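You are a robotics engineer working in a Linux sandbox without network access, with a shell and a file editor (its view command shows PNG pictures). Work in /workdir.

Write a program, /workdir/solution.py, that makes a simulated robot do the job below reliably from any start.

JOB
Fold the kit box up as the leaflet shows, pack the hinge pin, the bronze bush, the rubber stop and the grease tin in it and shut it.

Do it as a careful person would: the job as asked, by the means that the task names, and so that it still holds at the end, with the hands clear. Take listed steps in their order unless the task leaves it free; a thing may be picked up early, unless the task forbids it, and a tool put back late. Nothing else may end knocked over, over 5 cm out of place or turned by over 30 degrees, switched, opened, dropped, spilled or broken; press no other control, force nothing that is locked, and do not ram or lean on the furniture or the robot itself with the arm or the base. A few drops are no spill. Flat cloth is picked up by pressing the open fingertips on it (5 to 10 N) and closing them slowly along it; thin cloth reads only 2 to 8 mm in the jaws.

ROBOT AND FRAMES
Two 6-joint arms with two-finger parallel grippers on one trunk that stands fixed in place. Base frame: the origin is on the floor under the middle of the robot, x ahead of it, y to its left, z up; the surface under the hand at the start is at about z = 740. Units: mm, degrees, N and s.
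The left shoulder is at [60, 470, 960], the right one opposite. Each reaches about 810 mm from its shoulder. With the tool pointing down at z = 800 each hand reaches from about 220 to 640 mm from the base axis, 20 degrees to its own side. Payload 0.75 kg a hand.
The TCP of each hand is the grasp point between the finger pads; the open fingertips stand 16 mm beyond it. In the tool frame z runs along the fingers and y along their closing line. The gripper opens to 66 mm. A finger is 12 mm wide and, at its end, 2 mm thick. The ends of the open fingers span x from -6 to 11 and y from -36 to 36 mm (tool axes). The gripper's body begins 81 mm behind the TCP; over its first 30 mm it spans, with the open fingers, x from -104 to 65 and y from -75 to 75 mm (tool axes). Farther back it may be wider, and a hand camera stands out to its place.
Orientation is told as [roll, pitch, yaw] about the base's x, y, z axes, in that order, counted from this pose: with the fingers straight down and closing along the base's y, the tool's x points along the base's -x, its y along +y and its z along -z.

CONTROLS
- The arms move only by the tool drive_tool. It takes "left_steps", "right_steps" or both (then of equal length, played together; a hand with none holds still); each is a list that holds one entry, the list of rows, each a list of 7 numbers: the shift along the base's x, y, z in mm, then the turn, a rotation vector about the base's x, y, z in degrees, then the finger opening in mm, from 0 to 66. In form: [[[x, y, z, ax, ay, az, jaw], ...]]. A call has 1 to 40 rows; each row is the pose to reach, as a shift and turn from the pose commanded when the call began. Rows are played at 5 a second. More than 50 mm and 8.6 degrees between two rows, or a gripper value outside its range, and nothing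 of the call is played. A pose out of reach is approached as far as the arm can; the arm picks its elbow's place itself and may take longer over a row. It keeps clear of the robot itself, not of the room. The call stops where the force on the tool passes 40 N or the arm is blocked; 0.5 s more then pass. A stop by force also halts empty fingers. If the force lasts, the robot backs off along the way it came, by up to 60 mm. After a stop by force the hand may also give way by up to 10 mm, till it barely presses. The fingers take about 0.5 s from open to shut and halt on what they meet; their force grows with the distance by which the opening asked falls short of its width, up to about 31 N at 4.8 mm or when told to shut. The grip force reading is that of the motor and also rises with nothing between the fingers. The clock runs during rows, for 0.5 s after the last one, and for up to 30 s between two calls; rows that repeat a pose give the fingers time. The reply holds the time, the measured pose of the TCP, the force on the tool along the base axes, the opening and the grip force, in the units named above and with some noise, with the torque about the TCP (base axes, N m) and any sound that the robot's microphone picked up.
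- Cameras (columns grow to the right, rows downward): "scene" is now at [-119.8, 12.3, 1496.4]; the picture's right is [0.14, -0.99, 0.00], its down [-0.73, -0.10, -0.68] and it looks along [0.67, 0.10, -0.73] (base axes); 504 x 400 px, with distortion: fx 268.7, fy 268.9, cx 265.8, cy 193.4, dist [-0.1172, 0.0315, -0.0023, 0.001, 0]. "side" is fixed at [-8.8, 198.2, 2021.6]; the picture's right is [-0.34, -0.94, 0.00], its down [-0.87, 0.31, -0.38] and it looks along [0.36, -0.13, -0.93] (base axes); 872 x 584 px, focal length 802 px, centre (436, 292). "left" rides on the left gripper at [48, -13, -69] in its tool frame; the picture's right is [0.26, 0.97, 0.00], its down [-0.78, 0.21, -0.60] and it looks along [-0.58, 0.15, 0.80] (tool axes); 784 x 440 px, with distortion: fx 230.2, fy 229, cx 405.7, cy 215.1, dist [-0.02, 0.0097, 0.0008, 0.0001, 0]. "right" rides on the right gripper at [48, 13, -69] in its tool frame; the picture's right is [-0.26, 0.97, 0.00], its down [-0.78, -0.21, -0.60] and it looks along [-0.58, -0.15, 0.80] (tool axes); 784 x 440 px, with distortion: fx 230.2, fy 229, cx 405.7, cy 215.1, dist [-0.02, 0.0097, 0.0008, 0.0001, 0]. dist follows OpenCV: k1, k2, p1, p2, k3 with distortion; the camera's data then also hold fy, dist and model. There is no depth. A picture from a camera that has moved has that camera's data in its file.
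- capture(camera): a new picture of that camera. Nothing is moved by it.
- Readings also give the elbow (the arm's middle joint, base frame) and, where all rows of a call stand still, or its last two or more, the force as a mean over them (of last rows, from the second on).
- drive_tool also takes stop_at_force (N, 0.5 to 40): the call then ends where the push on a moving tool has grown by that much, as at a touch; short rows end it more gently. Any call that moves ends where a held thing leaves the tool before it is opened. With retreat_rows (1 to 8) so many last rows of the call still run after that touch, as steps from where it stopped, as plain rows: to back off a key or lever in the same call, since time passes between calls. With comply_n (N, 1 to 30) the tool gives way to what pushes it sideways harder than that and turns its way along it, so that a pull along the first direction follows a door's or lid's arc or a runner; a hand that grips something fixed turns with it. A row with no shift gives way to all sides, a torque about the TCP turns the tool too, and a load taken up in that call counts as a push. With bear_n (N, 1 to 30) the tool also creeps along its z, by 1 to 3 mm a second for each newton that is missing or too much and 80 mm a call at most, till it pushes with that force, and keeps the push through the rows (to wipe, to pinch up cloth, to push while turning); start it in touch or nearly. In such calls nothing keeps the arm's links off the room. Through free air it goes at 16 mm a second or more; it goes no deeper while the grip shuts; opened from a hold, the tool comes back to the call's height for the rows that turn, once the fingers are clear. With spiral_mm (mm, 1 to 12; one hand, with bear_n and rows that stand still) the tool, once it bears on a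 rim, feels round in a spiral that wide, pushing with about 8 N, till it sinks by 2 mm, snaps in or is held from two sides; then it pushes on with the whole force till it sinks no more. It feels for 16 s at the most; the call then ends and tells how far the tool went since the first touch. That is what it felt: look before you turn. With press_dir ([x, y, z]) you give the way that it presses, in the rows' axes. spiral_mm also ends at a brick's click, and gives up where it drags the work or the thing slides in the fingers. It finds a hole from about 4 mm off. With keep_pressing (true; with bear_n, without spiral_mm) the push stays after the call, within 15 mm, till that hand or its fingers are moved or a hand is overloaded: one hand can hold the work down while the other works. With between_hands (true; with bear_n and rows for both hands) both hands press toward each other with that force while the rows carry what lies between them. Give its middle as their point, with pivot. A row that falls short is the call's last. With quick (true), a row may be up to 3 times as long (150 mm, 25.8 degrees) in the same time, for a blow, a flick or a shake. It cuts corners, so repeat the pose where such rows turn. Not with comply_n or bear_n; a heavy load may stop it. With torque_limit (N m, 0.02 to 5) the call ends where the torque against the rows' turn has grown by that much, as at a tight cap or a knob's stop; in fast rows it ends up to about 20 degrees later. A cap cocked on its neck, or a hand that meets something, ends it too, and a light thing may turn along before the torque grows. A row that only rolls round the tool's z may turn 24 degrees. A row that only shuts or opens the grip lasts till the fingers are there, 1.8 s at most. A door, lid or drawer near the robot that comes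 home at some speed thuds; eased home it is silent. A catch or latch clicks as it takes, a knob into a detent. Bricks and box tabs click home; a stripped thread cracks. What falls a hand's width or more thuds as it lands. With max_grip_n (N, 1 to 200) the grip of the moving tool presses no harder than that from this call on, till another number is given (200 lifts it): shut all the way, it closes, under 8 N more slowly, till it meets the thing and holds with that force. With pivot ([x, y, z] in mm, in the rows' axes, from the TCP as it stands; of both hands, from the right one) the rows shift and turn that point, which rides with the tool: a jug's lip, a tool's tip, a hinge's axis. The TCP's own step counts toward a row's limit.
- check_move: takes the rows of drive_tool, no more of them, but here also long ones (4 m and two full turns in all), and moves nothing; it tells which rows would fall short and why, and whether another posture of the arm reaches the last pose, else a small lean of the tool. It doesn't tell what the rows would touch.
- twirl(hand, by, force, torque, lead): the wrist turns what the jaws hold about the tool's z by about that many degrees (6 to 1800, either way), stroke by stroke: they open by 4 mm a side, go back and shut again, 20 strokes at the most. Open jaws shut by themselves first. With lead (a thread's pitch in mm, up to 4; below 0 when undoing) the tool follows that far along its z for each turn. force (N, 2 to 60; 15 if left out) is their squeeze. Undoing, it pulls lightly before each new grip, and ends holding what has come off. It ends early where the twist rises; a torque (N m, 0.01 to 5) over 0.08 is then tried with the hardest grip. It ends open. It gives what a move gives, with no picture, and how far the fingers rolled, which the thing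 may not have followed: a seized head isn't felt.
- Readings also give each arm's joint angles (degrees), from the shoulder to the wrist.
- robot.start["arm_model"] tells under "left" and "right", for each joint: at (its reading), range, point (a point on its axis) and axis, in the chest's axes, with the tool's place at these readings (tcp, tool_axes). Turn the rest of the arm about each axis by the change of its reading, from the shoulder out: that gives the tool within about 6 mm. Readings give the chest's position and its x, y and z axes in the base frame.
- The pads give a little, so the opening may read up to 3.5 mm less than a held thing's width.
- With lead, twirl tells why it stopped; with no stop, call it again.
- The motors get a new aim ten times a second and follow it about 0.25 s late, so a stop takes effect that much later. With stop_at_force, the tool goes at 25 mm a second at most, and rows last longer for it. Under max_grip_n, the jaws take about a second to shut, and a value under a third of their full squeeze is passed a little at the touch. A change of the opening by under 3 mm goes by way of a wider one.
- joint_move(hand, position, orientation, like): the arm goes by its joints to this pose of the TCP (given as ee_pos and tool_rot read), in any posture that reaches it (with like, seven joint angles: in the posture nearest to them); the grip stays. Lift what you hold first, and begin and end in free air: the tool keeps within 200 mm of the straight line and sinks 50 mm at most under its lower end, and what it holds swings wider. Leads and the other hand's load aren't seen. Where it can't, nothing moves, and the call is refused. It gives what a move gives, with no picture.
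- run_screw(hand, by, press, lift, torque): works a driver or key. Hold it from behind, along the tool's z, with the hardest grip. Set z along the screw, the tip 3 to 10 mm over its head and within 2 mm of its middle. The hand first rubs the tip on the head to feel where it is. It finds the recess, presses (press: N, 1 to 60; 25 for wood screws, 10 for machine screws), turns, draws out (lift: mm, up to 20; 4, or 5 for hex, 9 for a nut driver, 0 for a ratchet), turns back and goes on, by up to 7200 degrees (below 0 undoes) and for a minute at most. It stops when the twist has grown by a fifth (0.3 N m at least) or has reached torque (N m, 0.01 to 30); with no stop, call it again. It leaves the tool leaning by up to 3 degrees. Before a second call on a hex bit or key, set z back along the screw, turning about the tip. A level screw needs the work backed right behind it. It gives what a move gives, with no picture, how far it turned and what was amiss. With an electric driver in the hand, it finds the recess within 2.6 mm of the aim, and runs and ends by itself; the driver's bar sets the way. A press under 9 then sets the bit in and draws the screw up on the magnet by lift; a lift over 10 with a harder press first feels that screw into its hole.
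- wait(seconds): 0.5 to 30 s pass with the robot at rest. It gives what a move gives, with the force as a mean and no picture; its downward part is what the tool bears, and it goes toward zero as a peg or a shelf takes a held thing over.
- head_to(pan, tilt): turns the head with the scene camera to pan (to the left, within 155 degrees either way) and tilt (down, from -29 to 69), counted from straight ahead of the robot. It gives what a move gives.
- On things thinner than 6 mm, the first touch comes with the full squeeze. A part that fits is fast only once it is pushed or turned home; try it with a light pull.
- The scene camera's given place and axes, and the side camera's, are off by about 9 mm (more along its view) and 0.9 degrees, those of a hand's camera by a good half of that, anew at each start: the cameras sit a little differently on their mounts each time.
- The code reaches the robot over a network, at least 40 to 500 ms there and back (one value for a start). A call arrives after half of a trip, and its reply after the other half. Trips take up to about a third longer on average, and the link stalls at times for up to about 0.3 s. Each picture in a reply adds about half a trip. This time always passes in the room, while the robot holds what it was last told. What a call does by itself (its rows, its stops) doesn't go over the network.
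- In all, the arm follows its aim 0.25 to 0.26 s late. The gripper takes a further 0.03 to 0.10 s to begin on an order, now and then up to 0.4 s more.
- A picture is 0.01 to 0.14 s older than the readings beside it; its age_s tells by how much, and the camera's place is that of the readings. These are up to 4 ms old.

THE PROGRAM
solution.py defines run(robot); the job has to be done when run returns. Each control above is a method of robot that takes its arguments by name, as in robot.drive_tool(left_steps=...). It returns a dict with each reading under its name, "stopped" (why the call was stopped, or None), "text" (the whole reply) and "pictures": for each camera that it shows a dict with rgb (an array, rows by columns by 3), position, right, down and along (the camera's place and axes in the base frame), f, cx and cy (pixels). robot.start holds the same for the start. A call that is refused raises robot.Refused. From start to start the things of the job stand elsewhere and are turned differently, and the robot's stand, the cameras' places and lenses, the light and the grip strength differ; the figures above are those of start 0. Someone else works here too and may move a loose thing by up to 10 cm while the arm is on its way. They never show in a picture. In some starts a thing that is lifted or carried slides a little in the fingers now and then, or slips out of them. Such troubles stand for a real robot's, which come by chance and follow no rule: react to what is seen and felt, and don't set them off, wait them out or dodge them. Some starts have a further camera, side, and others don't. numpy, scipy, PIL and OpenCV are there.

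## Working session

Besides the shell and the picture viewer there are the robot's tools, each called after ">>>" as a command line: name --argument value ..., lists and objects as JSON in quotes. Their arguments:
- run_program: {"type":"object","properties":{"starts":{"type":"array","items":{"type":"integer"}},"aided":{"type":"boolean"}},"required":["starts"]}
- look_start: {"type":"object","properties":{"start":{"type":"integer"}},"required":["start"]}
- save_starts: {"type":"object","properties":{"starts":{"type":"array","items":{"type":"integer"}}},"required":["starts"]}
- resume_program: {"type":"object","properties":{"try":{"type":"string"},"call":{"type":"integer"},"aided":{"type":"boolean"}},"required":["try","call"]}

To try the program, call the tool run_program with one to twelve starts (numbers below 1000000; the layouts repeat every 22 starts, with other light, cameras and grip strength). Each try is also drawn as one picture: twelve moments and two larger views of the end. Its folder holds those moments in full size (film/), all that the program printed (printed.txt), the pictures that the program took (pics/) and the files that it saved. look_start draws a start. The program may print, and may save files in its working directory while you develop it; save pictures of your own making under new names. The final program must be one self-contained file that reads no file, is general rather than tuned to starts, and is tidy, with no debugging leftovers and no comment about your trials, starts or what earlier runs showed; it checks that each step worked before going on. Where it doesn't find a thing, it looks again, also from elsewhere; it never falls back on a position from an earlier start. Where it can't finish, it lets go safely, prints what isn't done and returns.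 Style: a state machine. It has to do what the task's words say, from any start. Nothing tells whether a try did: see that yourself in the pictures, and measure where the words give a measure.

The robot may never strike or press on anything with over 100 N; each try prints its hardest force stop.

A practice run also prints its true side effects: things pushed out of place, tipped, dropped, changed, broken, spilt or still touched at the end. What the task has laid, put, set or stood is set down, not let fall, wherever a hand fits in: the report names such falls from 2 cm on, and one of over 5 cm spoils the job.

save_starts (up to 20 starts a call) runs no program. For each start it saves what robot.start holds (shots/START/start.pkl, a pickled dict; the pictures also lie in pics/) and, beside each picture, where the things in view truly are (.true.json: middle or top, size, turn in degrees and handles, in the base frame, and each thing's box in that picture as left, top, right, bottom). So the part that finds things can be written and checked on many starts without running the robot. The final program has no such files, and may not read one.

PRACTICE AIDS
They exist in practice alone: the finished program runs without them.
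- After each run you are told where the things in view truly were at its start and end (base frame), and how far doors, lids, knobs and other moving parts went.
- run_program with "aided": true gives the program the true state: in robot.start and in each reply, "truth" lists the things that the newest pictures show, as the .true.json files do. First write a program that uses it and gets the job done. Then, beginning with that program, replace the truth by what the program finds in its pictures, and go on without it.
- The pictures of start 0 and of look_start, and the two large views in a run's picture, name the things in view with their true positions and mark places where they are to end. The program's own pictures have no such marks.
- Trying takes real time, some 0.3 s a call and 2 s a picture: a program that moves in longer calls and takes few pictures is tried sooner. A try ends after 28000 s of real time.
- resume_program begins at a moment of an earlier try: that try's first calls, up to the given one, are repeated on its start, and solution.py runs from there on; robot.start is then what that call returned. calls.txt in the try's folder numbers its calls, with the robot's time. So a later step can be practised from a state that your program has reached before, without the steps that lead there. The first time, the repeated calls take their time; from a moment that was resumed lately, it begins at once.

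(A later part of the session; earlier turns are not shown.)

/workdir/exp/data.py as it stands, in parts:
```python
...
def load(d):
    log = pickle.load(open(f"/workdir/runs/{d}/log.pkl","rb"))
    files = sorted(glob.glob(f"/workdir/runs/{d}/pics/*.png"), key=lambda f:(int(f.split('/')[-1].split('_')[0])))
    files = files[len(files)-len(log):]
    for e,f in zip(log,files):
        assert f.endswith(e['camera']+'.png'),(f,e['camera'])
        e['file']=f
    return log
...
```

View /tmp/a.png

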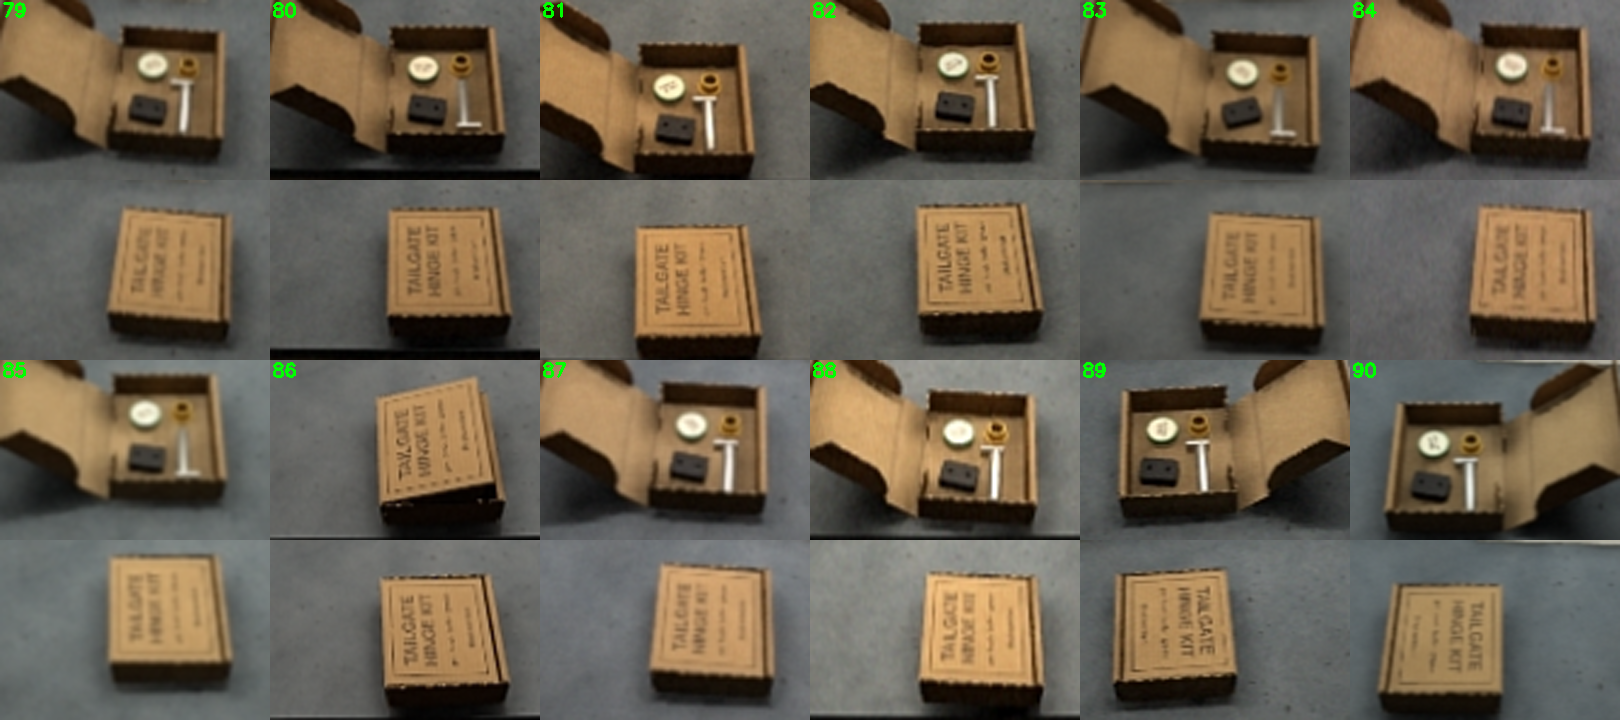

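```bash
cd /workdir && python3 - <<'P'
import cv2,numpy as np,glob,os,json
d='runs/065_start86'
f=sorted(glob.glob(d+'/pics/*.png'),key=lambda f:int(os.path.basename(f).split('_')[0]))[-18:]
T=[]
for x in f:
    c=json.load(open(x[:-3]+'json')); p=np.array([410,-55,775])-c['position']; z=p@c['along']; k=330/z
    im=cv2.getRectSubPix(cv2.imread(x),(int(c['f']*k),int(c['f']*k*.75)),(c['cx']+c['f']*(p@c['right'])/z,c['cy']+c['f']*(p@c['down'])/z))
    im=cv2.resize(im,(300,225),interpolation=2); im=(255*(im/255)**.7).astype('uint8'); cv2.putText(im,os.path.basename(x),(2,16),0,.5,(0,255,0),1); T.append(im)
cv2.imwrite('/tmp/a.png',np.vstack([np.hstack(T[i:i+6]) for i in range(0,len(T),6)]))
P
tail -75 runs/065_start86/calls.txt | cut -c1-70 | paste - - - | cut -c1-200; ls runs/065_start86 runs/065_start86/film
```

```text
678 1347.0 s drive_tool	679 1348.8 s drive_tool	680 1350.3 s drive_tool
681 1351.8 s drive_tool	682 1353.2 s drive_tool	683 1354.3 s drive_tool
684 1355.4 s drive_tool	685 1356.8 s drive_tool	686 1357.0 s capture
687 1357.3 s capture	688 1363.4 s drive_tool	689 1364.8 s drive_tool
690 1365.9 s drive_tool	691 1367.0 s drive_tool	692 1368.1 s drive_tool
693 1369.0 s drive_tool	694 1371.0 s drive_tool	695 1374.5 s drive_tool
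696 1376.2 s drive_tool	697 1377.9 s drive_tool	698 1379.0 s drive_tool
699 1379.9 s drive_tool	700 1380.8 s drive_tool	701 1396.5 s wait
702 1399.9 s drive_tool	703 1401.7 s drive_tool	704 1403.6 s drive_tool
705 1408.2 s drive_tool	706 1409.1 s joint_move	707 1410.0 s joint_move
708 1410.2 s capture	709 1410.5 s capture	710 1410.9 s capture
711 1424.7 s drive_tool	712 1424.9 s capture	713 1425.2 s capture
714 1427.4 s drive_tool	715 1428.9 s drive_tool	716 1433.2 s drive_tool
717 1434.3 s joint_move	718 1436.2 s drive_tool	719 1438.8 s drive_tool
720 1440.3 s drive_tool	721 1442.0 s drive_tool	722 1443.6 s drive_tool
723 1445.7 s drive_tool	724 1446.9 s drive_tool	725 1448.0 s drive_tool
726 1449.1 s drive_tool	727 1450.6 s drive_tool	728 1450.8 s capture
729 1451.1 s capture	730 1454.8 s drive_tool	731 1456.1 s drive_tool
732 1457.2 s drive_tool	733 1458.3 s drive_tool	734 1459.4 s drive_tool
735 1460.4 s drive_tool	736 1462.4 s drive_tool	737 1466.1 s drive_tool
738 1467.7 s drive_tool	739 1469.6 s drive_tool	740 1470.8 s drive_tool
741 1471.7 s drive_tool	742 1472.6 s drive_tool	743 1488.3 s wait
744 1491.6 s drive_tool	745 1493.3 s drive_tool	746 1495.3 s drive_tool
747 1499.9 s drive_tool	748 1500.8 s joint_move	749 1501.7 s joint_move
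750 1501.9 s capture	751 1502.2 s capture	752 1502.5 s capture
runs/065_start86:
calls.txt
film
film.png
pics
printed.txt
solution.py

runs/065_start86/film:
00_0s.png
01_90s.png
02_277s.png
03_429s.png
04_598s.png
05_756s.png
06_917s.png
07_1012s.png
08_1109s.png
09_1244s.png
10_1425s.png
11_1503s.png
```

View /tmp/a.png

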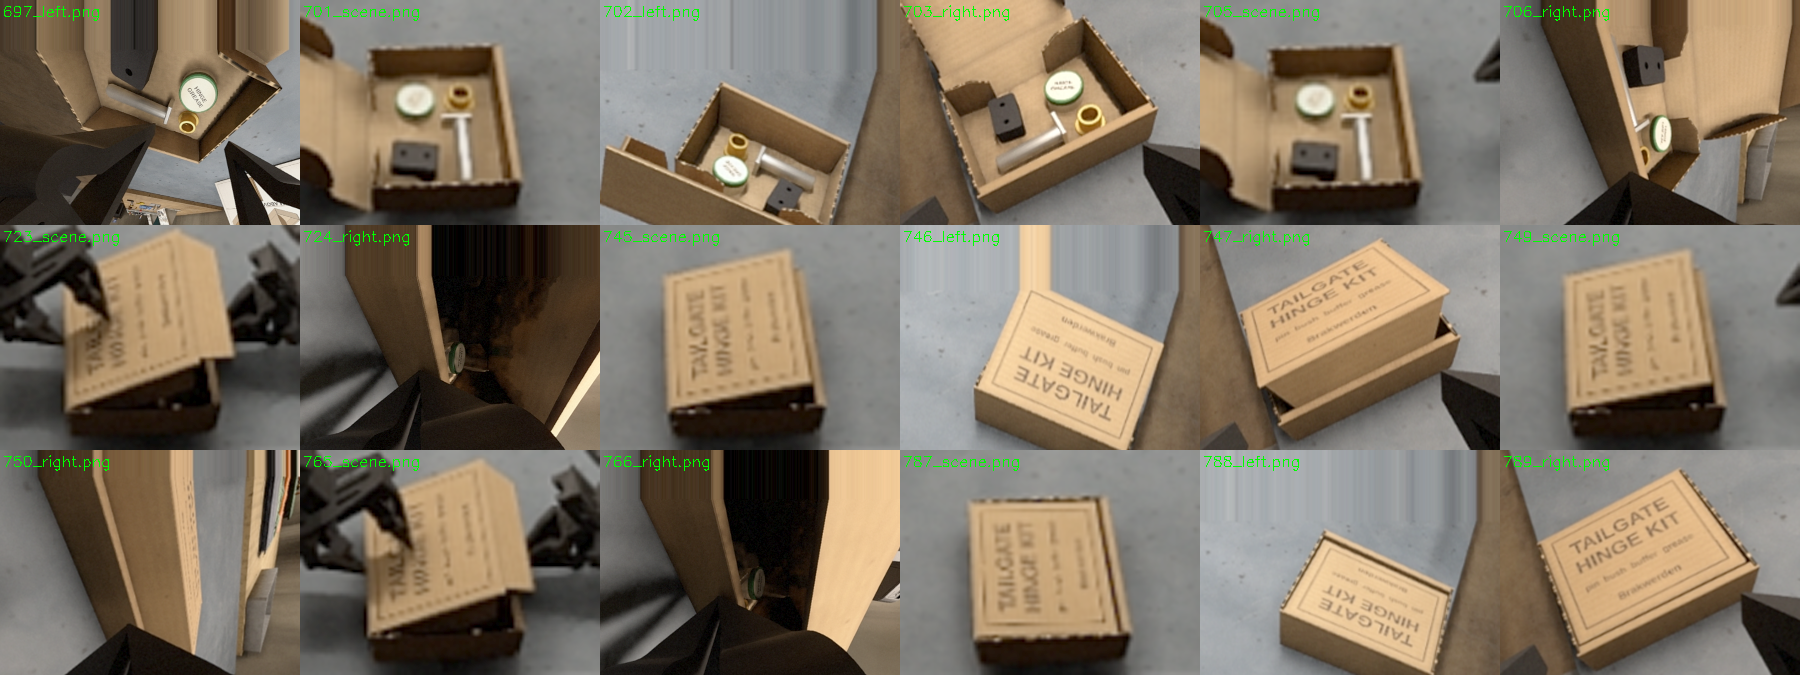

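>>> run_program --starts '[91,92,93,94,95,96,97,98,99,100,101,102]'

```text
start 91: the program ran to its end; ended at 1486 s after 707 calls; force stops 0; side effects: none; picture: runs/066_start91/film.png
truly, at the start (base frame, mm): kit box middle [437.0, 65.0, 741.0], turned -8.0 degrees; hinge pin middle [538.0, -310.0, 750.0], turned 148.0 degrees; kit box inside top [437.0, 66.0, 743.0], turned -8.0 degrees; bronze bush middle [333.0, -300.0, 750.0], turned 104.0 degrees; rubber stop middle [312.0, 370.0, 750.0], turned -79.0 degrees; grease tin middle [283.0, 247.0, 750.0], turned -89.0 degrees; kit box left side middle [322.0, 81.0, 741.0], turned to 0.0 degrees (shut 90.0, open 0.0); kit box left back ear middle [337.0, 181.0, 741.0], turned to 0.0 degrees (shut 90.0, open 0.0); kit box back wall middle [451.0, 165.0, 741.0], turned to -0.0 degrees (shut 90.0, open 0.0); kit box left front ear middle [308.0, -20.0, 741.0], turned to -0.0 degrees (shut 90.0, open 0.0); kit box inner wall middle [415.0, -90.0, 741.0], turned to -0.0 degrees (shut 90.0, open 0.0); kit box left lid wing middle [361.0, 278.0, 741.0], turned to 0.0 degrees (shut 90.0, open 0.0); kit box wall top middle [419.0, -63.0, 741.0], turned to -0.0 degrees (shut 90.0, open 0.0); kit box front wall middle [423.0, -36.0, 741.0], turned to -0.0 degrees (shut 90.0, open 0.0); kit box lid middle [465.0, 260.0, 741.0], turned to 0.0 degrees (shut 90.0, open 0.0); kit box right side middle [552.0, 48.0, 741.0], turned to 0.0 degrees (shut 90.0, open 0.0)
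truly, at the end (base frame, mm): kit box middle [407.0, -35.0, 741.0], turned -3.0 degrees; hinge pin middle [380.0, -57.0, 753.0], turned -3.0 degrees; kit box inside top [407.0, -33.0, 743.0], turned -3.0 degrees; bronze bush middle [457.0, -70.0, 753.0], turned -161.0 degrees; rubber stop middle [381.0, -1.0, 753.0], turned 78.0 degrees; grease tin middle [450.0, -12.0, 753.0], turned 127.0 degrees; kit box wall top middle [402.0, -109.0, 791.0], turned to 80.1 degrees (shut 90.0, open 0.0); kit box front wall middle [402.0, -112.0, 766.0], turned to 89.5 degrees (shut 90.0, open 0.0); kit box inner wall middle [402.0, -105.0, 768.0], turned to 99.0 degrees (shut 90.0, open 0.0); kit box lid flap middle [403.0, -100.0, 765.0], turned to 85.3 degrees (shut 90.0, open 0.0); kit box left front ear middle [341.0, -105.0, 765.0], turned to 89.6 degrees (shut 90.0, open 0.0); kit box right front ear middle [465.0, -112.0, 766.0], turned to 89.6 degrees (shut 90.0, open 0.0); kit box lid middle [407.0, -28.0, 788.0], turned to 94.4 degrees (shut 90.0, open 0.0); kit box back wall middle [411.0, 42.0, 766.0], turned to 87.6 degrees (shut 90.0, open 0.0); kit box left back ear middle [348.0, 42.0, 765.0], turned to 89.7 degrees (shut 90.0, open 0.0); kit box left lid wing middle [322.0, -25.0, 769.0], turned to 94.7 degrees (shut 90.0, open 0.0)
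truly, parts that move: kit box left side turns from 90 (shut) to 0 (open) degrees: 0 at the start, 0 to 160 on the way, 91.5 at the end; kit box left back ear turns from 90 (shut) to 0 (open) degrees: 0 at the start, -75.7 to 162.2 on the way, 89.7 at the end; kit box back wall turns from 90 (shut) to 0 (open) degrees: -0 at the start, -0.5 to 90.7 on the way, 87.6 at the end; kit box left front ear turns from 90 (shut) to 0 (open) degrees: -0 at the start, -75.7 to 155.6 on the way, 89.6 at the end; kit box inner wall turns from 90 (shut) to 0 (open) degrees: -0 at the start, -0 to 102.5 on the way, 99 at the end; kit box left lid wing turns from 90 (shut) to 0 (open) degrees: 0 at the start, 0 to 172 on the way, 94.7 at the end; kit box wall top turns from 90 (shut) to 0 (open) degrees: -0 at the start, -0 to 97.4 on the way, 80.1 at the end; kit box front wall turns from 90 (shut) to 0 (open) degrees: -0 at the start, -0.1 to 90.5 on the way, 89.5 at the end

start 92: the program ran to its end; ended at 1407 s after 757 calls; force stops 0; side effects: none; picture: runs/066_start92/film.png
truly, at the start (base frame, mm): kit box middle [443.0, -93.0, 741.0], turned -153.0 degrees; hinge pin middle [400.0, -342.0, 750.0], turned -64.0 degrees; kit box inside top [444.0, -94.0, 743.0], turned -153.0 degrees; bronze bush middle [333.0, -316.0, 750.0], turned -89.0 degrees; rubber stop middle [407.0, 264.0, 750.0], turned -75.0 degrees; grease tin middle [428.0, 500.0, 750.0], turned -151.0 degrees; kit box right back ear middle [384.0, -235.0, 741.0], turned to 0.0 degrees (shut 90.0, open 0.0); kit box right side middle [339.0, -145.0, 741.0], turned to 0.0 degrees (shut 90.0, open 0.0); kit box inner wall middle [373.0, 47.0, 741.0], turned to 0.0 degrees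 (shut 90.0, open 0.0); kit box wall top middle [385.0, 23.0, 741.0], turned to -0.0 degrees (shut 90.0, open 0.0); kit box back wall middle [488.0, -183.0, 741.0], turned to -0.0 degrees (shut 90.0, open 0.0); kit box front wall middle [398.0, -2.0, 741.0], turned to -0.0 degrees (shut 90.0, open 0.0); kit box right lid wing middle [438.0, -319.0, 741.0], turned to 0.0 degrees (shut 90.0, open 0.0); kit box right front ear middle [293.0, -53.0, 741.0], turned to -0.0 degrees (shut 90.0, open 0.0); kit box lid middle [531.0, -269.0, 741.0], turned to 0.0 degrees (shut 90.0, open 0.0); kit box left front ear middle [501.0, 51.0, 741.0], turned to -0.0 degrees (shut 90.0, open 0.0)
truly, at the end (base frame, mm): kit box middle [418.0, 46.0, 741.0], turned -177.0 degrees; hinge pin middle [399.0, 5.0, 753.0], turned -177.0 degrees; kit box inside top [418.0, 44.0, 743.0], turned -177.0 degrees; bronze bush middle [474.0, 17.0, 753.0], turned 74.0 degrees; rubber stop middle [385.0, 68.0, 753.0], turned 103.0 degrees; grease tin middle [454.0, 70.0, 753.0], turned 31.0 degrees; kit box wall top middle [414.0, 119.0, 791.0], turned to 80.0 degrees (shut 90.0, open 0.0); kit box front wall middle [414.0, 122.0, 766.0], turned to 89.5 degrees (shut 90.0, open 0.0); kit box inner wall middle [414.0, 115.0, 768.0], turned to 99.1 degrees (shut 90.0, open 0.0); kit box right front ear middle [353.0, 116.0, 765.0], turned to 89.6 degrees (shut 90.0, open 0.0); kit box lid flap middle [415.0, 111.0, 768.0], turned to 86.5 degrees (shut 90.0, open 0.0); kit box left front ear middle [476.0, 122.0, 766.0], turned to 89.6 degrees (shut 90.0, open 0.0); kit box lid middle [418.0, 39.0, 789.0], turned to 93.2 degrees (shut 90.0, open 0.0); kit box right lid wing middle [333.0, 37.0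, 771.0], turned to 94.7 degrees (shut 90.0, open 0.0); kit box right side middle [327.0, 41.0, 766.0], turned to 91.4 degrees (shut 90.0, open 0.0); kit box back wall middle [422.0, -32.0, 766.0], turned to 87.6 degrees (shut 90.0, open 0.0)
truly, parts that move: kit box right back ear turns from 90 (shut) to 0 (open) degrees: 0 at the start, -69.8 to 163.5 on the way, 91.3 at the end; kit box right side turns from 90 (shut) to 0 (open) degrees: 0 at the start, 0 to 158.1 on the way, 91.4 at the end; kit box inner wall turns from 90 (shut) to 0 (open) degrees: 0 at the start, 0 to 109.4 on the way, 99.1 at the end; kit box wall top turns from 90 (shut) to 0 (open) degrees: -0 at the start, -0 to 97.4 on the way, 80 at the end; kit box back wall turns from 90 (shut) to 0 (open) degrees: -0 at the start, -0.6 to 90.8 on the way, 87.6 at the end; kit box front wall turns from 90 (shut) to 0 (open) degrees: -0 at the start, -0.2 to 90.5 on the way, 89.5 at the end; kit box right lid wing turns from 90 (shut) to 0 (open) degrees: 0 at the start, 0 to 172 on the way, 94.7 at the end; kit box right front ear turns from 90 (shut) to 0 (open) degrees: -0 at the start, -69.8 to 156.4 on the way, 89.6 at the end

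start 93: the program ran to its end; ended at 1385 s after 715 calls; force stops 0; side effects: none; picture: runs/066_start93/film.png
truly, at the start (base frame, mm): kit box middle [471.0, 141.0, 741.0], turned 152.0 degrees; hinge pin middle [665.0, -188.0, 750.0], turned -141.0 degrees; kit box inside top [470.0, 139.0, 743.0], turned 152.0 degrees; bronze bush middle [456.0, -319.0, 750.0], turned -58.0 degrees; rubber stop middle [632.0, 500.0, 750.0], turned -55.0 degrees; grease tin middle [446.0, 457.0, 750.0], turned -84.0 degrees; kit box lid middle [376.0, -33.0, 741.0], turned to -0.0 degrees (shut 90.0, open 0.0); kit box lid flap middle [333.0, -113.0, 741.0], turned to 0.0 degrees (shut 90.0, open 0.0); kit box right lid wing middle [282.0, 15.0, 741.0], turned to 0.0 degrees (shut 90.0, open 0.0); kit box back wall middle [422.0, 52.0, 741.0], turned to -0.0 degrees (shut 90.0, open 0.0); kit box left lid wing middle [468.0, -86.0, 741.0], turned to 0.0 degrees (shut 90.0, open 0.0); kit box right back ear middle [321.0, 107.0, 741.0], turned to 0.0 degrees (shut 90.0, open 0.0); kit box left back ear middle [524.0, -3.0, 741.0], turned to 0.0 degrees (shut 90.0, open 0.0); kit box right side middle [368.0, 196.0, 741.0], turned to 0.0 degrees (shut 90.0, open 0.0); kit box right front ear middle [418.0, 286.0, 741.0], turned to -0.0 degrees (shut 90.0, open 0.0); kit box left side middle [573.0, 85.0, 741.0], turned to 0.0 degrees (shut 90.0, open 0.0)
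truly, at the end (base frame, mm): kit box middle [423.0, 44.0, 741.0], turned 179.0 degrees; hinge pin middle [404.0, 12.0, 753.0], turned 179.0 degrees; bronze bush middle [472.0, 12.0, 753.0], turned -79.0 degrees; rubber stop middle [394.0, 68.0, 753.0], turned -81.0 degrees; grease tin middle [464.0, 67.0, 753.0], turned -145.0 degrees; kit box wall top middle [424.0, 117.0, 791.0], turned to 80.1 degrees (shut 90.0, open 0.0); kit box front wall middle [424.0, 121.0, 766.0], turned to 89.5 degrees (shut 90.0, open 0.0); kit box right front ear middle [363.0, 118.0, 765.0], turned to 89.6 degrees (shut 90.0, open 0.0); kit box inner wall middle [424.0, 114.0, 768.0], turned to 98.9 degrees (shut 90.0, open 0.0); kit box lid flap middle [424.0, 109.0, 767.0], turned to 86.0 degrees (shut 90.0, open 0.0); kit box left front ear middle [487.0, 117.0, 766.0], turned to 89.6 degrees (shut 90.0, open 0.0); kit box lid middle [423.0, 37.0, 789.0], turned to 93.8 degrees (shut 90.0, open 0.0); kit box right lid wing middle [338.0, 41.0, 770.0], turned to 95.2 degrees (shut 90.0, open 0.0); kit box right side middle [332.0, 45.0, 766.0], turned to 91.4 degrees (shut 90.0, open 0.0); kit box back wall middle [422.0, -34.0, 766.0], turned to 87.6 degrees (shut 90.0, open 0.0); kit box right back ear middle [359.0, -28.0, 765.0], turned to 90.4 degrees (shut 90.0, open 0.0)
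truly, parts that move: kit box lid turns from 90 (shut) to 0 (open) degrees: -0 at the start, -2.2 to 93.8 on the way, 93.8 at the end; kit box lid flap turns from 90 (shut) to 0 (open) degrees: 0 at the start, -13.9 to 106.2 on the way, 86 at the end; kit box right lid wing turns from 90 (shut) to 0 (open) degrees: 0 at the start, 0 to 172 on the way, 95.2 at the end; kit box back wall turns from 90 (shut) to 0 (open) degrees: -0 at the start, -0.9 to 90.8 on the way, 87.6 at the end; kit box left lid wing turns from 90 (shut) to 0 (open) degrees: 0 at the start, 0 to 172 on the way, 95.3 at the end; kit box right back ear turns from 90 (shut) to 0 (open) degrees: 0 at the start, -75.2 to 165 on the way, 90.4 at the end; kit box left back ear turns from 90 (shut) to 0 (open) degrees: 0 at the start, -30.3 to 163.2 on the way, 89.8 at the end; kit box right side turns from 90 (shut) to 0 (open) degrees: 0 at the start, 0 to 159.8 on the way, 91.4 at the end

start 94: the program ran to its end; ended at 1455 s after 745 calls; force stops 0; side effects: none; picture: runs/066_start94/film.png
truly, at the start (base frame, mm): kit box middle [396.0, 7.0, 741.0], turned 164.0 degrees; hinge pin middle [366.0, -354.0, 750.0], turned -101.0 degrees; kit box inside top [395.0, 5.0, 743.0], turned 164.0 degrees; bronze bush middle [542.0, -302.0, 750.0], turned 166.0 degrees; rubber stop middle [563.0, 366.0, 750.0], turned -109.0 degrees; grease tin middle [372.0, 304.0, 750.0], turned 146.0 degrees; kit box inner wall middle [438.0, 158.0, 741.0], turned to 0.0 degrees (shut 90.0, open 0.0); kit box wall top middle [431.0, 131.0, 741.0], turned to -0.0 degrees (shut 90.0, open 0.0); kit box front wall middle [423.0, 105.0, 741.0], turned to -0.0 degrees (shut 90.0,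 open 0.0); kit box back wall middle [368.0, -90.0, 741.0], turned to -0.0 degrees (shut 90.0, open 0.0); kit box right front ear middle [312.0, 137.0, 741.0], turned to -0.0 degrees (shut 90.0, open 0.0); kit box lid middle [342.0, -183.0, 741.0], turned to 0.0 degrees (shut 90.0, open 0.0); kit box right back ear middle [257.0, -58.0, 741.0], turned to 0.0 degrees (shut 90.0, open 0.0); kit box right lid wing middle [239.0, -157.0, 741.0], turned to 0.0 degrees (shut 90.0, open 0.0); kit box left back ear middle [480.0, -121.0, 741.0], turned to 0.0 degrees (shut 90.0, open 0.0); kit box left lid wing middle [443.0, -214.0, 741.0], turned to 0.0 degrees (shut 90.0, open 0.0)
truly, at the end (base frame, mm): kit box middle [407.0, 55.0, 741.0], turned -178.0 degrees; hinge pin middle [381.0, 28.0, 753.0], turned 2.0 degrees; kit box inside top [407.0, 53.0, 743.0], turned -178.0 degrees; bronze bush middle [459.0, 26.0, 753.0], turned -173.0 degrees; rubber stop middle [373.0, 82.0, 753.0], turned 81.0 degrees; grease tin middle [446.0, 80.0, 753.0], turned 48.0 degrees; kit box wall top middle [404.0, 128.0, 791.0], turned to 80.3 degrees (shut 90.0, open 0.0); kit box front wall middle [404.0, 132.0, 766.0], turned to 89.5 degrees (shut 90.0, open 0.0); kit box inner wall middle [404.0, 124.0, 768.0], turned to 98.7 degrees (shut 90.0, open 0.0); kit box lid flap middle [405.0, 120.0, 768.0], turned to 86.3 degrees (shut 90.0, open 0.0); kit box right front ear middle [343.0, 126.0, 765.0], turned to 89.6 degrees (shut 90.0, open 0.0); kit box left front ear middle [467.0, 131.0, 766.0], turned to 89.6 degrees (shut 90.0, open 0.0); kit box lid middle [407.0, 48.0, 789.0], turned to 93.4 degrees (shut 90.0, open 0.0); kit box right lid wing middle [323.0, 47.0, 771.0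], turned to 97.7 degrees (shut 90.0, open 0.0); kit box right side middle [316.0, 51.0, 766.0], turned to 91.4 degrees (shut 90.0, open 0.0); kit box back wall middle [410.0, -23.0, 766.0], turned to 87.6 degrees (shut 90.0, open 0.0)
truly, parts that move: kit box inner wall turns from 90 (shut) to 0 (open) degrees: 0 at the start, -0.1 to 109.6 on the way, 98.7 at the end; kit box wall top turns from 90 (shut) to 0 (open) degrees: -0 at the start, -0 to 97.5 on the way, 80.3 at the end; kit box front wall turns from 90 (shut) to 0 (open) degrees: -0 at the start, -0.2 to 90.5 on the way, 89.5 at the end; kit box back wall turns from 90 (shut) to 0 (open) degrees: -0 at the start, -1.2 to 90.8 on the way, 87.6 at the end; kit box right front ear turns from 90 (shut) to 0 (open) degrees: -0 at the start, -74.7 to 156.4 on the way, 89.6 at the end; kit box lid turns from 90 (shut) to 0 (open) degrees: 0 at the start, -3.8 to 93.4 on the way, 93.4 at the end; kit box right back ear turns from 90 (shut) to 0 (open) degrees: 0 at the start, -74.6 to 165.9 on the way, 91.4 at the end; kit box right lid wing turns from 90 (shut) to 0 (open) degrees: 0 at the start, 0 to 172 on the way, 97.7 at the end

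start 95: the program ran to its end; ended at 1465 s after 688 calls; force stops 0; side effects: none; picture: runs/066_start95/film.png
truly, at the start (base frame, mm): kit box middle [432.0, -84.0, 741.0], turned -1.0 degrees; hinge pin middle [478.0, -336.0, 750.0], turned 81.0 degrees; kit box inside top [432.0, -82.0, 743.0], turned -1.0 degrees; bronze bush middle [441.0, -486.0, 750.0], turned -165.0 degrees; rubber stop middle [397.0, 404.0, 750.0], turned -94.0 degrees; grease tin middle [635.0, 325.0, 750.0], turned -130.0 degrees; kit box left lid wing middle [329.0, 118.0, 741.0], turned to 0.0 degrees (shut 90.0, open 0.0); kit box left back ear middle [317.0, 18.0, 741.0], turned to 0.0 degrees (shut 90.0, open 0.0); kit box lid middle [435.0, 113.0, 741.0], turned to 0.0 degrees (shut 90.0, open 0.0); kit box back wall middle [433.0, 17.0, 741.0], turned to -0.0 degrees (shut 90.0, open 0.0); kit box lid flap middle [436.0, 205.0, 741.0], turned to 0.0 degrees (shut 90.0, open 0.0); kit box left front ear middle [315.0, -185.0, 741.0], turned to -0.0 degrees (shut 90.0, open 0.0); kit box left side middle [316.0, -83.0, 741.0], turned to 0.0 degrees (shut 90.0, open 0.0); kit box wall top middle [431.0, -213.0, 741.0], turned to -0.0 degrees (shut 90.0, open 0.0); kit box inner wall middle [430.0, -240.0, 741.0], turned to -0.0 degrees (shut 90.0, open 0.0); kit box front wall middle [431.0, -185.0, 741.0], turned to -0.0 degrees (shut 90.0, open 0.0)
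truly, at the end (base frame, mm): kit box middle [407.0, -56.0, 741.0], turned -3.0 degrees; hinge pin middle [380.0, -88.0, 753.0], turned 176.0 degrees; kit box inside top [407.0, -55.0, 743.0], turned -3.0 degrees; bronze bush middle [439.0, -77.0, 753.0], turned -31.0 degrees; rubber stop middle [377.0, -31.0, 753.0], turned 78.0 degrees; grease tin middle [446.0, -25.0, 753.0], turned 173.0 degrees; kit box wall top middle [403.0, -130.0, 791.0], turned to 80.5 degrees (shut 90.0, open 0.0); kit box front wall middle [403.0, -133.0, 766.0], turned to 89.5 degrees (shut 90.0, open 0.0); kit box inner wall middle [404.0, -126.0, 767.0], turned to 98.5 degrees (shut 90.0, open 0.0); kit box left front ear middle [342.0, -127.0, 765.0], turned to 89.6 degrees (shut 90.0, open 0.0); kit box lid flap middle [404.0, -122.0, 768.0], turned to 86.2 degrees (shut 90.0, open 0.0); kit box right front ear middle [466.0, -133.0, 766.0], turned to 89.6 degrees (shut 90.0, open 0.0); kit box lid middle [407.0, -49.0, 789.0], turned to 93.5 degrees (shut 90.0, open 0.0); kit box left lid wing middle [322.0, -48.0, 770.0], turned to 96.0 degrees (shut 90.0, open 0.0); kit box left side middle [316.0, -52.0, 766.0], turned to 91.3 degrees (shut 90.0, open 0.0); kit box back wall middle [410.0, 21.0, 766.0], turned to 87.6 degrees (shut 90.0, open 0.0)
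truly, parts that move: kit box left lid wing turns from 90 (shut) to 0 (open) degrees: 0 at the start, 0 to 172 on the way, 96 at the end; kit box left back ear turns from 90 (shut) to 0 (open) degrees: 0 at the start, -67.7 to 165 on the way, 91.3 at the end; kit box lid turns from 90 (shut) to 0 (open) degrees: 0 at the start, -2.1 to 93.5 on the way, 93.5 at the end; kit box back wall turns from 90 (shut) to 0 (open) degrees: -0 at the start, -0.4 to 90.7 on the way, 87.6 at the end; kit box lid flap turns from 90 (shut) to 0 (open) degrees: 0 at the start, -13.6 to 117.9 on the way, 86.2 at the end; kit box left front ear turns from 90 (shut) to 0 (open) degrees: -0 at the start, -67.7 to 157.7 on the way, 89.6 at the end; kit box left side turns from 90 (shut) to 0 (open) degrees: 0 at the start, 0 to 157.5 on the way, 91.3 at the end; kit box wall top turns from 90 (shut) to 0 (open) degrees: -0 at the start, -0 to 97.1 on the way, 80.5 at the end
bronze bush packed: the bronze bush is not where it was

start 96: the program ran to its end; ended at 1482 s after 744 calls; force stops 0; side effects: none; picture: runs/066_start96/film.png
truly, at the start (base frame, mm): kit box middle [477.0, -65.0, 741.0], turned 1.0 degrees; hinge pin middle [432.0, -327.0, 750.0], turned 20.0 degrees; kit box inside top [477.0, -64.0, 743.0], turned 1.0 degrees; bronze bush middle [468.0, -264.0, 750.0], turned -177.0 degrees; rubber stop middle [372.0, 325.0, 750.0], turned 106.0 degrees; grease tin middle [561.0, 347.0, 750.0], turned -137.0 degrees; kit box left front ear middle [362.0, -169.0, 741.0], turned to -0.0 degrees (shut 90.0, open 0.0); kit box left side middle [361.0, -67.0, 741.0], turned to 0.0 degrees (shut 90.0, open 0.0); kit box left lid wing middle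 [369.0, 134.0, 741.0], turned to 0.0 degrees (shut 90.0, open 0.0); kit box left back ear middle [360.0, 34.0, 741.0], turned to 0.0 degrees (shut 90.0, open 0.0); kit box front wall middle [478.0, -167.0, 741.0], turned to -0.0 degrees (shut 90.0, open 0.0); kit box wall top middle [478.0, -195.0, 741.0], turned to -0.0 degrees (shut 90.0, open 0.0); kit box inner wall middle [479.0, -222.0, 741.0], turned to 0.0 degrees (shut 90.0, open 0.0); kit box lid middle [475.0, 132.0, 741.0], turned to 0.0 degrees (shut 90.0, open 0.0); kit box lid flap middle [474.0, 223.0, 741.0], turned to 0.0 degrees (shut 90.0, open 0.0); kit box back wall middle [476.0, 36.0, 741.0], turned to -0.0 degrees (shut 90.0, open 0.0)
truly, at the end (base frame, mm): kit box middle [414.0, -55.0, 741.0], turned -4.0 degrees; hinge pin middle [384.0, -75.0, 753.0], turned -4.0 degrees; bronze bush middle [465.0, -90.0, 758.0], turned -169.0 degrees; rubber stop middle [383.0, -23.0, 753.0], turned -103.0 degrees; grease tin middle [453.0, -31.0, 753.0], turned -162.0 degrees; kit box wall top middle [408.0, -128.0, 791.0], turned to 80.0 degrees (shut 90.0, open 0.0); kit box front wall middle [408.0, -131.0, 766.0], turned to 89.5 degrees (shut 90.0, open 0.0); kit box inner wall middle [408.0, -124.0, 768.0], turned to 99.1 degrees (shut 90.0, open 0.0); kit box lid flap middle [409.0, -120.0, 766.0], turned to 85.5 degrees (shut 90.0, open 0.0); kit box left front ear middle [346.0, -123.0, 765.0], turned to 89.6 degrees (shut 90.0, open 0.0); kit box right front ear middle [470.0, -133.0, 766.0], turned to 89.6 degrees (shut 90.0, open 0.0); kit box lid middle [414.0, -47.0, 788.0], turned to 94.3 degrees (shut 90.0, open 0.0); kit box left lid wing middle [328.0, -43.0, 769.0], turned to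 93.8 degrees (shut 90.0, open 0.0); kit box left side middle [323.0, -48.0, 766.0], turned to 91.4 degrees (shut 90.0, open 0.0); kit box right lid wing middle [500.0, -57.0, 769.0], turned to 93.0 degrees (shut 90.0, open 0.0); kit box right side middle [505.0, -62.0, 766.0], turned to 89.5 degrees (shut 90.0, open 0.0)
truly, parts that move: kit box left front ear turns from 90 (shut) to 0 (open) degrees: -0 at the start, -74.4 to 155.8 on the way, 89.6 at the end; kit box left side turns from 90 (shut) to 0 (open) degrees: 0 at the start, 0 to 159.5 on the way, 91.4 at the end; kit box left lid wing turns from 90 (shut) to 0 (open) degrees: 0 at the start, 0 to 172 on the way, 93.8 at the end; kit box left back ear turns from 90 (shut) to 0 (open) degrees: 0 at the start, -74.3 to 165.7 on the way, 90.1 at the end; kit box front wall turns from 90 (shut) to 0 (open) degrees: -0 at the start, -0.2 to 90.5 on the way, 89.5 at the end; kit box wall top turns from 90 (shut) to 0 (open) degrees: -0 at the start, -0 to 97.1 on the way, 80 at the end; kit box inner wall turns from 90 (shut) to 0 (open) degrees: 0 at the start, 0 to 107.4 on the way, 99.1 at the end; kit box lid turns from 90 (shut) to 0 (open) degrees: 0 at the start, -2.2 to 94.3 on the way, 94.3 at the end
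bronze bush packed: the bronze bush is not where it was
bronze bush packed: stopped in row 34 (right hand): the held thing left the tool; the commanded pose is now the measured one

start 97: the program ran to its end; ended at 1456 s after 704 calls; force stops 0; side effects: none; picture: runs/066_start97/film.png
truly, at the start (base frame, mm): kit box middle [332.0, -7.0, 741.0], turned -17.0 degrees; hinge pin middle [269.0, -363.0, 750.0], turned 108.0 degrees; kit box inside top [332.0, -6.0, 743.0], turned -17.0 degrees; bronze bush middle [343.0, -325.0, 750.0], turned 55.0 degrees; rubber stop middle [318.0, 377.0, 750.0], turned -97.0 degrees; grease tin middle [634.0, 183.0, 750.0], turned 59.0 degrees; kit box back wall middle [362.0, 89.0, 741.0], turned to -0.0 degrees (shut 90.0, open 0.0); kit box left back ear middle [251.0, 123.0, 741.0], turned to 0.0 degrees (shut 90.0, open 0.0); kit box lid middle [390.0, 181.0, 741.0], turned to 0.0 degrees (shut 90.0, open 0.0); kit box left lid wing middle [290.0, 215.0, 741.0], turned to 0.0 degrees (shut 90.0, open 0.0); kit box right front ear middle [412.0, -140.0, 741.0], turned to -0.0 degrees (shut 90.0, open 0.0); kit box inner wall middle [285.0, -157.0, 741.0], turned to -0.0 degrees (shut 90.0, open 0.0); kit box left side middle [221.0, 27.0, 741.0], turned to 0.0 degrees (shut 90.0, open 0.0); kit box wall top middle [293.0, -131.0, 741.0], turned to -0.0 degrees (shut 90.0, open 0.0); kit box front wall middle [302.0, -104.0, 741.0], turned to -0.0 degrees (shut 90.0, open 0.0); kit box right back ear middle [472.0, 54.0, 741.0], turned to 0.0 degrees (shut 90.0, open 0.0)
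truly, at the end (base frame, mm): kit box middle [409.0, -61.0, 741.0], turned -4.0 degrees; hinge pin middle [384.0, -90.0, 753.0], turned 176.0 degrees; kit box inside top [409.0, -59.0, 743.0], turned -4.0 degrees; bronze bush middle [456.0, -96.0, 753.0], turned -179.0 degrees; rubber stop middle [376.0, -38.0, 753.0], turned 76.0 degrees; grease tin middle [450.0, -34.0, 753.0], turned 75.0 degrees; kit box wall top middle [404.0, -134.0, 791.0], turned to 79.5 degrees (shut 90.0, open 0.0); kit box front wall middle [403.0, -138.0, 766.0], turned to 89.5 degrees (shut 90.0, open 0.0); kit box inner wall middle [404.0, -130.0, 768.0], turned to 99.5 degrees (shut 90.0, open 0.0); kit box lid flap middle [404.0, -126.0, 766.0], turned to 85.5 degrees (shut 90.0, open 0.0); kit box left front ear middle [342.0, -130.0, 765.0], turned to 89.6 degrees (shut 90.0, open 0.0); kit box right front ear middle [466.0, -138.0, 766.0], turned to 89.6 degrees (shut 90.0, open 0.0); kit box lid middle [409.0, -54.0, 788.0], turned to 94.3 degrees (shut 90.0, open 0.0); kit box left lid wing middle [324.0, -50.0, 769.0], turned to 95.1 degrees (shut 90.0, open 0.0); kit box left side middle [318.0, -55.0, 766.0], turned to 91.5 degrees (shut 90.0, open 0.0); kit box right lid wing middle [494.0, -62.0, 769.0], turned to 95.8 degrees (shut 90.0, open 0.0)
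truly, parts that move: kit box back wall turns from 90 (shut) to 0 (open) degrees: -0 at the start, -1.3 to 90.8 on the way, 87.6 at the end; kit box left back ear turns from 90 (shut) to 0 (open) degrees: 0 at the start, -75.6 to 166 on the way, 91.3 at the end; kit box lid turns from 90 (shut) to 0 (open) degrees: 0 at the start, -2.4 to 94.3 on the way, 94.3 at the end; kit box left lid wing turns from 90 (shut) to 0 (open) degrees: 0 at the start, 0 to 172 on the way, 95.1 at the end; kit box right front ear turns from 90 (shut) to 0 (open) degrees: -0 at the start, -25 to 156.9 on the way, 89.6 at the end; kit box inner wall turns from 90 (shut) to 0 (open) degrees: -0 at the start, -0 to 109.3 on the way, 99.5 at the end; kit box left side turns from 90 (shut) to 0 (open) degrees: 0 at the start, 0 to 159.9 on the way, 91.5 at the end; kit box wall top turns from 90 (shut) to 0 (open) degrees: -0 at the start, -0 to 96.8 on the way, 79.5 at the end

start 98: the program ran to its end; ended at 1296 s after 693 calls; force stops 0; side effects: none; picture: runs/066_start98/film.png
truly, at the start (base frame, mm): kit box middle [398.0, -78.0, 741.0], turned -6.0 degrees; hinge pin middle [347.0, -432.0, 750.0], turned -134.0 degrees; kit box inside top [398.0, -76.0, 743.0], turned -6.0 degrees; bronze bush middle [675.0, -194.0, 750.0], turned -173.0 degrees; rubber stop middle [344.0, 301.0, 750.0], turned -116.0 degrees; grease tin middle [471.0, 345.0, 750.0], turned 21.0 degrees; kit box left lid wing middle [314.0, 132.0, 741.0], turned to 0.0 degrees (shut 90.0, open 0.0); kit box lid middle [418.0, 119.0, 741.0], turned to 0.0 degrees (shut 90.0, open 0.0); kit box left back ear middle [293.0, 34.0, 741.0], turned to 0.0 degrees (shut 90.0, open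 0.0); kit box back wall middle [409.0, 23.0, 741.0], turned to -0.0 degrees (shut 90.0, open 0.0); kit box lid flap middle [428.0, 210.0, 741.0], turned to 0.0 degrees (shut 90.0, open 0.0); kit box wall top middle [385.0, -206.0, 741.0], turned to -0.0 degrees (shut 90.0, open 0.0); kit box inner wall middle [382.0, -233.0, 741.0], turned to -0.0 degrees (shut 90.0, open 0.0); kit box front wall middle [388.0, -178.0, 741.0], turned to -0.0 degrees (shut 90.0, open 0.0); kit box left side middle [283.0, -66.0, 741.0], turned to 0.0 degrees (shut 90.0, open 0.0); kit box right lid wing middle [524.0, 111.0, 741.0], turned to 0.0 degrees (shut 90.0, open 0.0)
truly, at the end (base frame, mm): kit box middle [415.0, -53.0, 741.0], turned -2.0 degrees; hinge pin middle [384.0, -75.0, 753.0], turned -2.0 degrees; kit box inside top [415.0, -51.0, 743.0], turned -2.0 degrees; bronze bush middle [460.0, -83.0, 753.0], turned 144.0 degrees; rubber stop middle [382.0, -23.0, 753.0], turned 138.0 degrees; grease tin middle [452.0, -27.0, 753.0], turned -122.0 degrees; kit box wall top middle [412.0, -126.0, 791.0], turned to 80.3 degrees (shut 90.0, open 0.0); kit box front wall middle [412.0, -129.0, 766.0], turned to 89.5 degrees (shut 90.0, open 0.0); kit box inner wall middle [412.0, -122.0, 768.0], turned to 98.7 degrees (shut 90.0, open 0.0); kit box left front ear middle [350.0, -124.0, 765.0], turned to 89.6 degrees (shut 90.0, open 0.0); kit box lid flap middle [412.0, -118.0, 766.0], turned to 85.7 degrees (shut 90.0, open 0.0); kit box right front ear middle [474.0, -128.0, 766.0], turned to 89.6 degrees (shut 90.0, open 0.0); kit box lid middle [415.0, -46.0, 788.0], turned to 94.1 degrees (shut 90.0, open 0.0); kit box left lid wing middle [329.0, -45.0, 770.0], turned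 to 93.6 degrees (shut 90.0, open 0.0); kit box left side middle [324.0, -49.0, 766.0], turned to 91.3 degrees (shut 90.0, open 0.0); kit box back wall middle [417.0, 25.0, 766.0], turned to 87.6 degrees (shut 90.0, open 0.0)
truly, parts that move: kit box left lid wing turns from 90 (shut) to 0 (open) degrees: 0 at the start, 0 to 172 on the way, 93.6 at the end; kit box lid turns from 90 (shut) to 0 (open) degrees: 0 at the start, -2.4 to 94.1 on the way, 94.1 at the end; kit box left back ear turns from 90 (shut) to 0 (open) degrees: 0 at the start, -69.4 to 165.7 on the way, 91 at the end; kit box back wall turns from 90 (shut) to 0 (open) degrees: -0 at the start, -1 to 90.8 on the way, 87.6 at the end; kit box lid flap turns from 90 (shut) to 0 (open) degrees: 0 at the start, -12.8 to 108.1 on the way, 85.7 at the end; kit box wall top turns from 90 (shut) to 0 (open) degrees: -0 at the start, -0 to 97.1 on the way, 80.3 at the end; kit box inner wall turns from 90 (shut) to 0 (open) degrees: -0 at the start, -0 to 110.6 on the way, 98.7 at the end; kit box front wall turns from 90 (shut) to 0 (open) degrees: -0 at the start, -0.2 to 90.6 on the way, 89.5 at the end

start 99: the program ran to its end; ended at 1361 s after 673 calls; force stops 1, the hardest at 40 N; side effects: none; picture: runs/066_start99/film.png
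truly, at the start (base frame, mm): kit box middle [471.0, -76.0, 741.0], turned 11.0 degrees; hinge pin middle [377.0, -385.0, 750.0], turned 117.0 degrees; kit box inside top [471.0, -74.0, 743.0], turned 11.0 degrees; bronze bush middle [337.0, -296.0, 750.0], turned -167.0 degrees; rubber stop middle [612.0, 424.0, 750.0], turned 125.0 degrees; grease tin middle [353.0, 341.0, 750.0], turned 152.0 degrees; kit box left lid wing middle [328.0, 100.0, 741.0], turned to 0.0 degrees (shut 90.0, open 0.0); kit box left side middle [357.0, -99.0, 741.0], turned to 0.0 degrees (shut 90.0, open 0.0); kit box left back ear middle [338.0, 0.0, 741.0], turned to 0.0 degrees (shut 90.0, open 0.0); kit box left front ear middle [378.0, -199.0, 741.0], turned to -0.0 degrees (shut 90.0, open 0.0); kit box lid middle [432.0, 118.0, 741.0], turned to 0.0 degrees (shut 90.0, open 0.0); kit box lid flap middle [414.0, 207.0, 741.0], turned to 0.0 degrees (shut 90.0, open 0.0); kit box back wall middle [451.0, 24.0, 741.0], turned to -0.0 degrees (shut 90.0, open 0.0); kit box front wall middle [491.0, -175.0, 741.0], turned to -0.0 degrees (shut 90.0, open 0.0); kit box wall top middle [497.0, -202.0, 741.0], turned to -0.0 degrees (shut 90.0, open 0.0); kit box inner wall middle [502.0, -229.0, 741.0], turned to 0.0 degrees (shut 90.0, open 0.0)
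truly, at the end (base frame, mm): kit box middle [424.0, -47.0, 741.0], turned 1.0 degrees; hinge pin middle [402.0, -79.0, 753.0], turned -179.0 degrees; kit box inside top [423.0, -46.0, 743.0], turned 1.0 degrees; bronze bush middle [477.0, -73.0, 753.0], turned -69.0 degrees; rubber stop middle [393.0, -25.0, 753.0], turned 81.0 degrees; grease tin middle [463.0, -20.0, 753.0], turned -8.0 degrees; kit box wall top middle [425.0, -121.0, 791.0], turned to 80.3 degrees (shut 90.0, open 0.0); kit box left front ear middle [363.0, -122.0, 765.0], turned to 89.6 degrees (shut 90.0, open 0.0); kit box front wall middle [425.0, -124.0, 766.0], turned to 89.5 degrees (shut 90.0, open 0.0); kit box inner wall middle [425.0, -117.0, 768.0], turned to 98.7 degrees (shut 90.0, open 0.0); kit box lid flap middle [425.0, -113.0, 767.0], turned to 86.0 degrees (shut 90.0, open 0.0); kit box right front ear middle [487.0, -120.0, 766.0], turned to 89.6 degrees (shut 90.0, open 0.0); kit box lid middle [423.0, -40.0, 789.0], turned to 93.7 degrees (shut 90.0, open 0.0); kit box left lid wing middle [338.0, -44.0, 770.0], turned to 94.8 degrees (shut 90.0, open 0.0); kit box left side middle [333.0, -49.0, 766.0], turned to 91.4 degrees (shut 90.0, open 0.0); kit box back wall middle [422.0, 30.0, 766.0], turned to 87.6 degrees (shut 90.0, open 0.0)
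truly, parts that move: kit box left lid wing turns from 90 (shut) to 0 (open) degrees: 0 at the start, 0 to 172 on the way, 94.8 at the end; kit box left side turns from 90 (shut) to 0 (open) degrees: 0 at the start, 0 to 160.1 on the way, 91.4 at the end; kit box left back ear turns from 90 (shut) to 0 (open) degrees: 0 at the start, -76.3 to 165.4 on the way, 91.2 at the end; kit box left front ear turns from 90 (shut) to 0 (open) degrees: -0 at the start, -76.4 to 156.1 on the way, 89.6 at the end; kit box lid turns from 90 (shut) to 0 (open) degrees: 0 at the start, -1.8 to 93.7 on the way, 93.7 at the end; kit box lid flap turns from 90 (shut) to 0 (open) degrees: 0 at the start, -14.2 to 110.8 on the way, 86 at the end; kit box back wall turns from 90 (shut) to 0 (open) degrees: -0 at the start, -1 to 90.8 on the way, 87.6 at the end; kit box front wall turns from 90 (shut) to 0 (open) degrees: -0 at the start, -0.2 to 90.5 on the way, 89.5 at the end
near side loosened: stopped in row 2 (right hand): the force on the tool passed its limit at 40 N (the readings are from after the stop); the commanded pose is now the measured one

start 100: the program ran to its end; ended at 1504 s after 669 calls; force stops 0; side effects: none; picture: runs/066_start100/film.png
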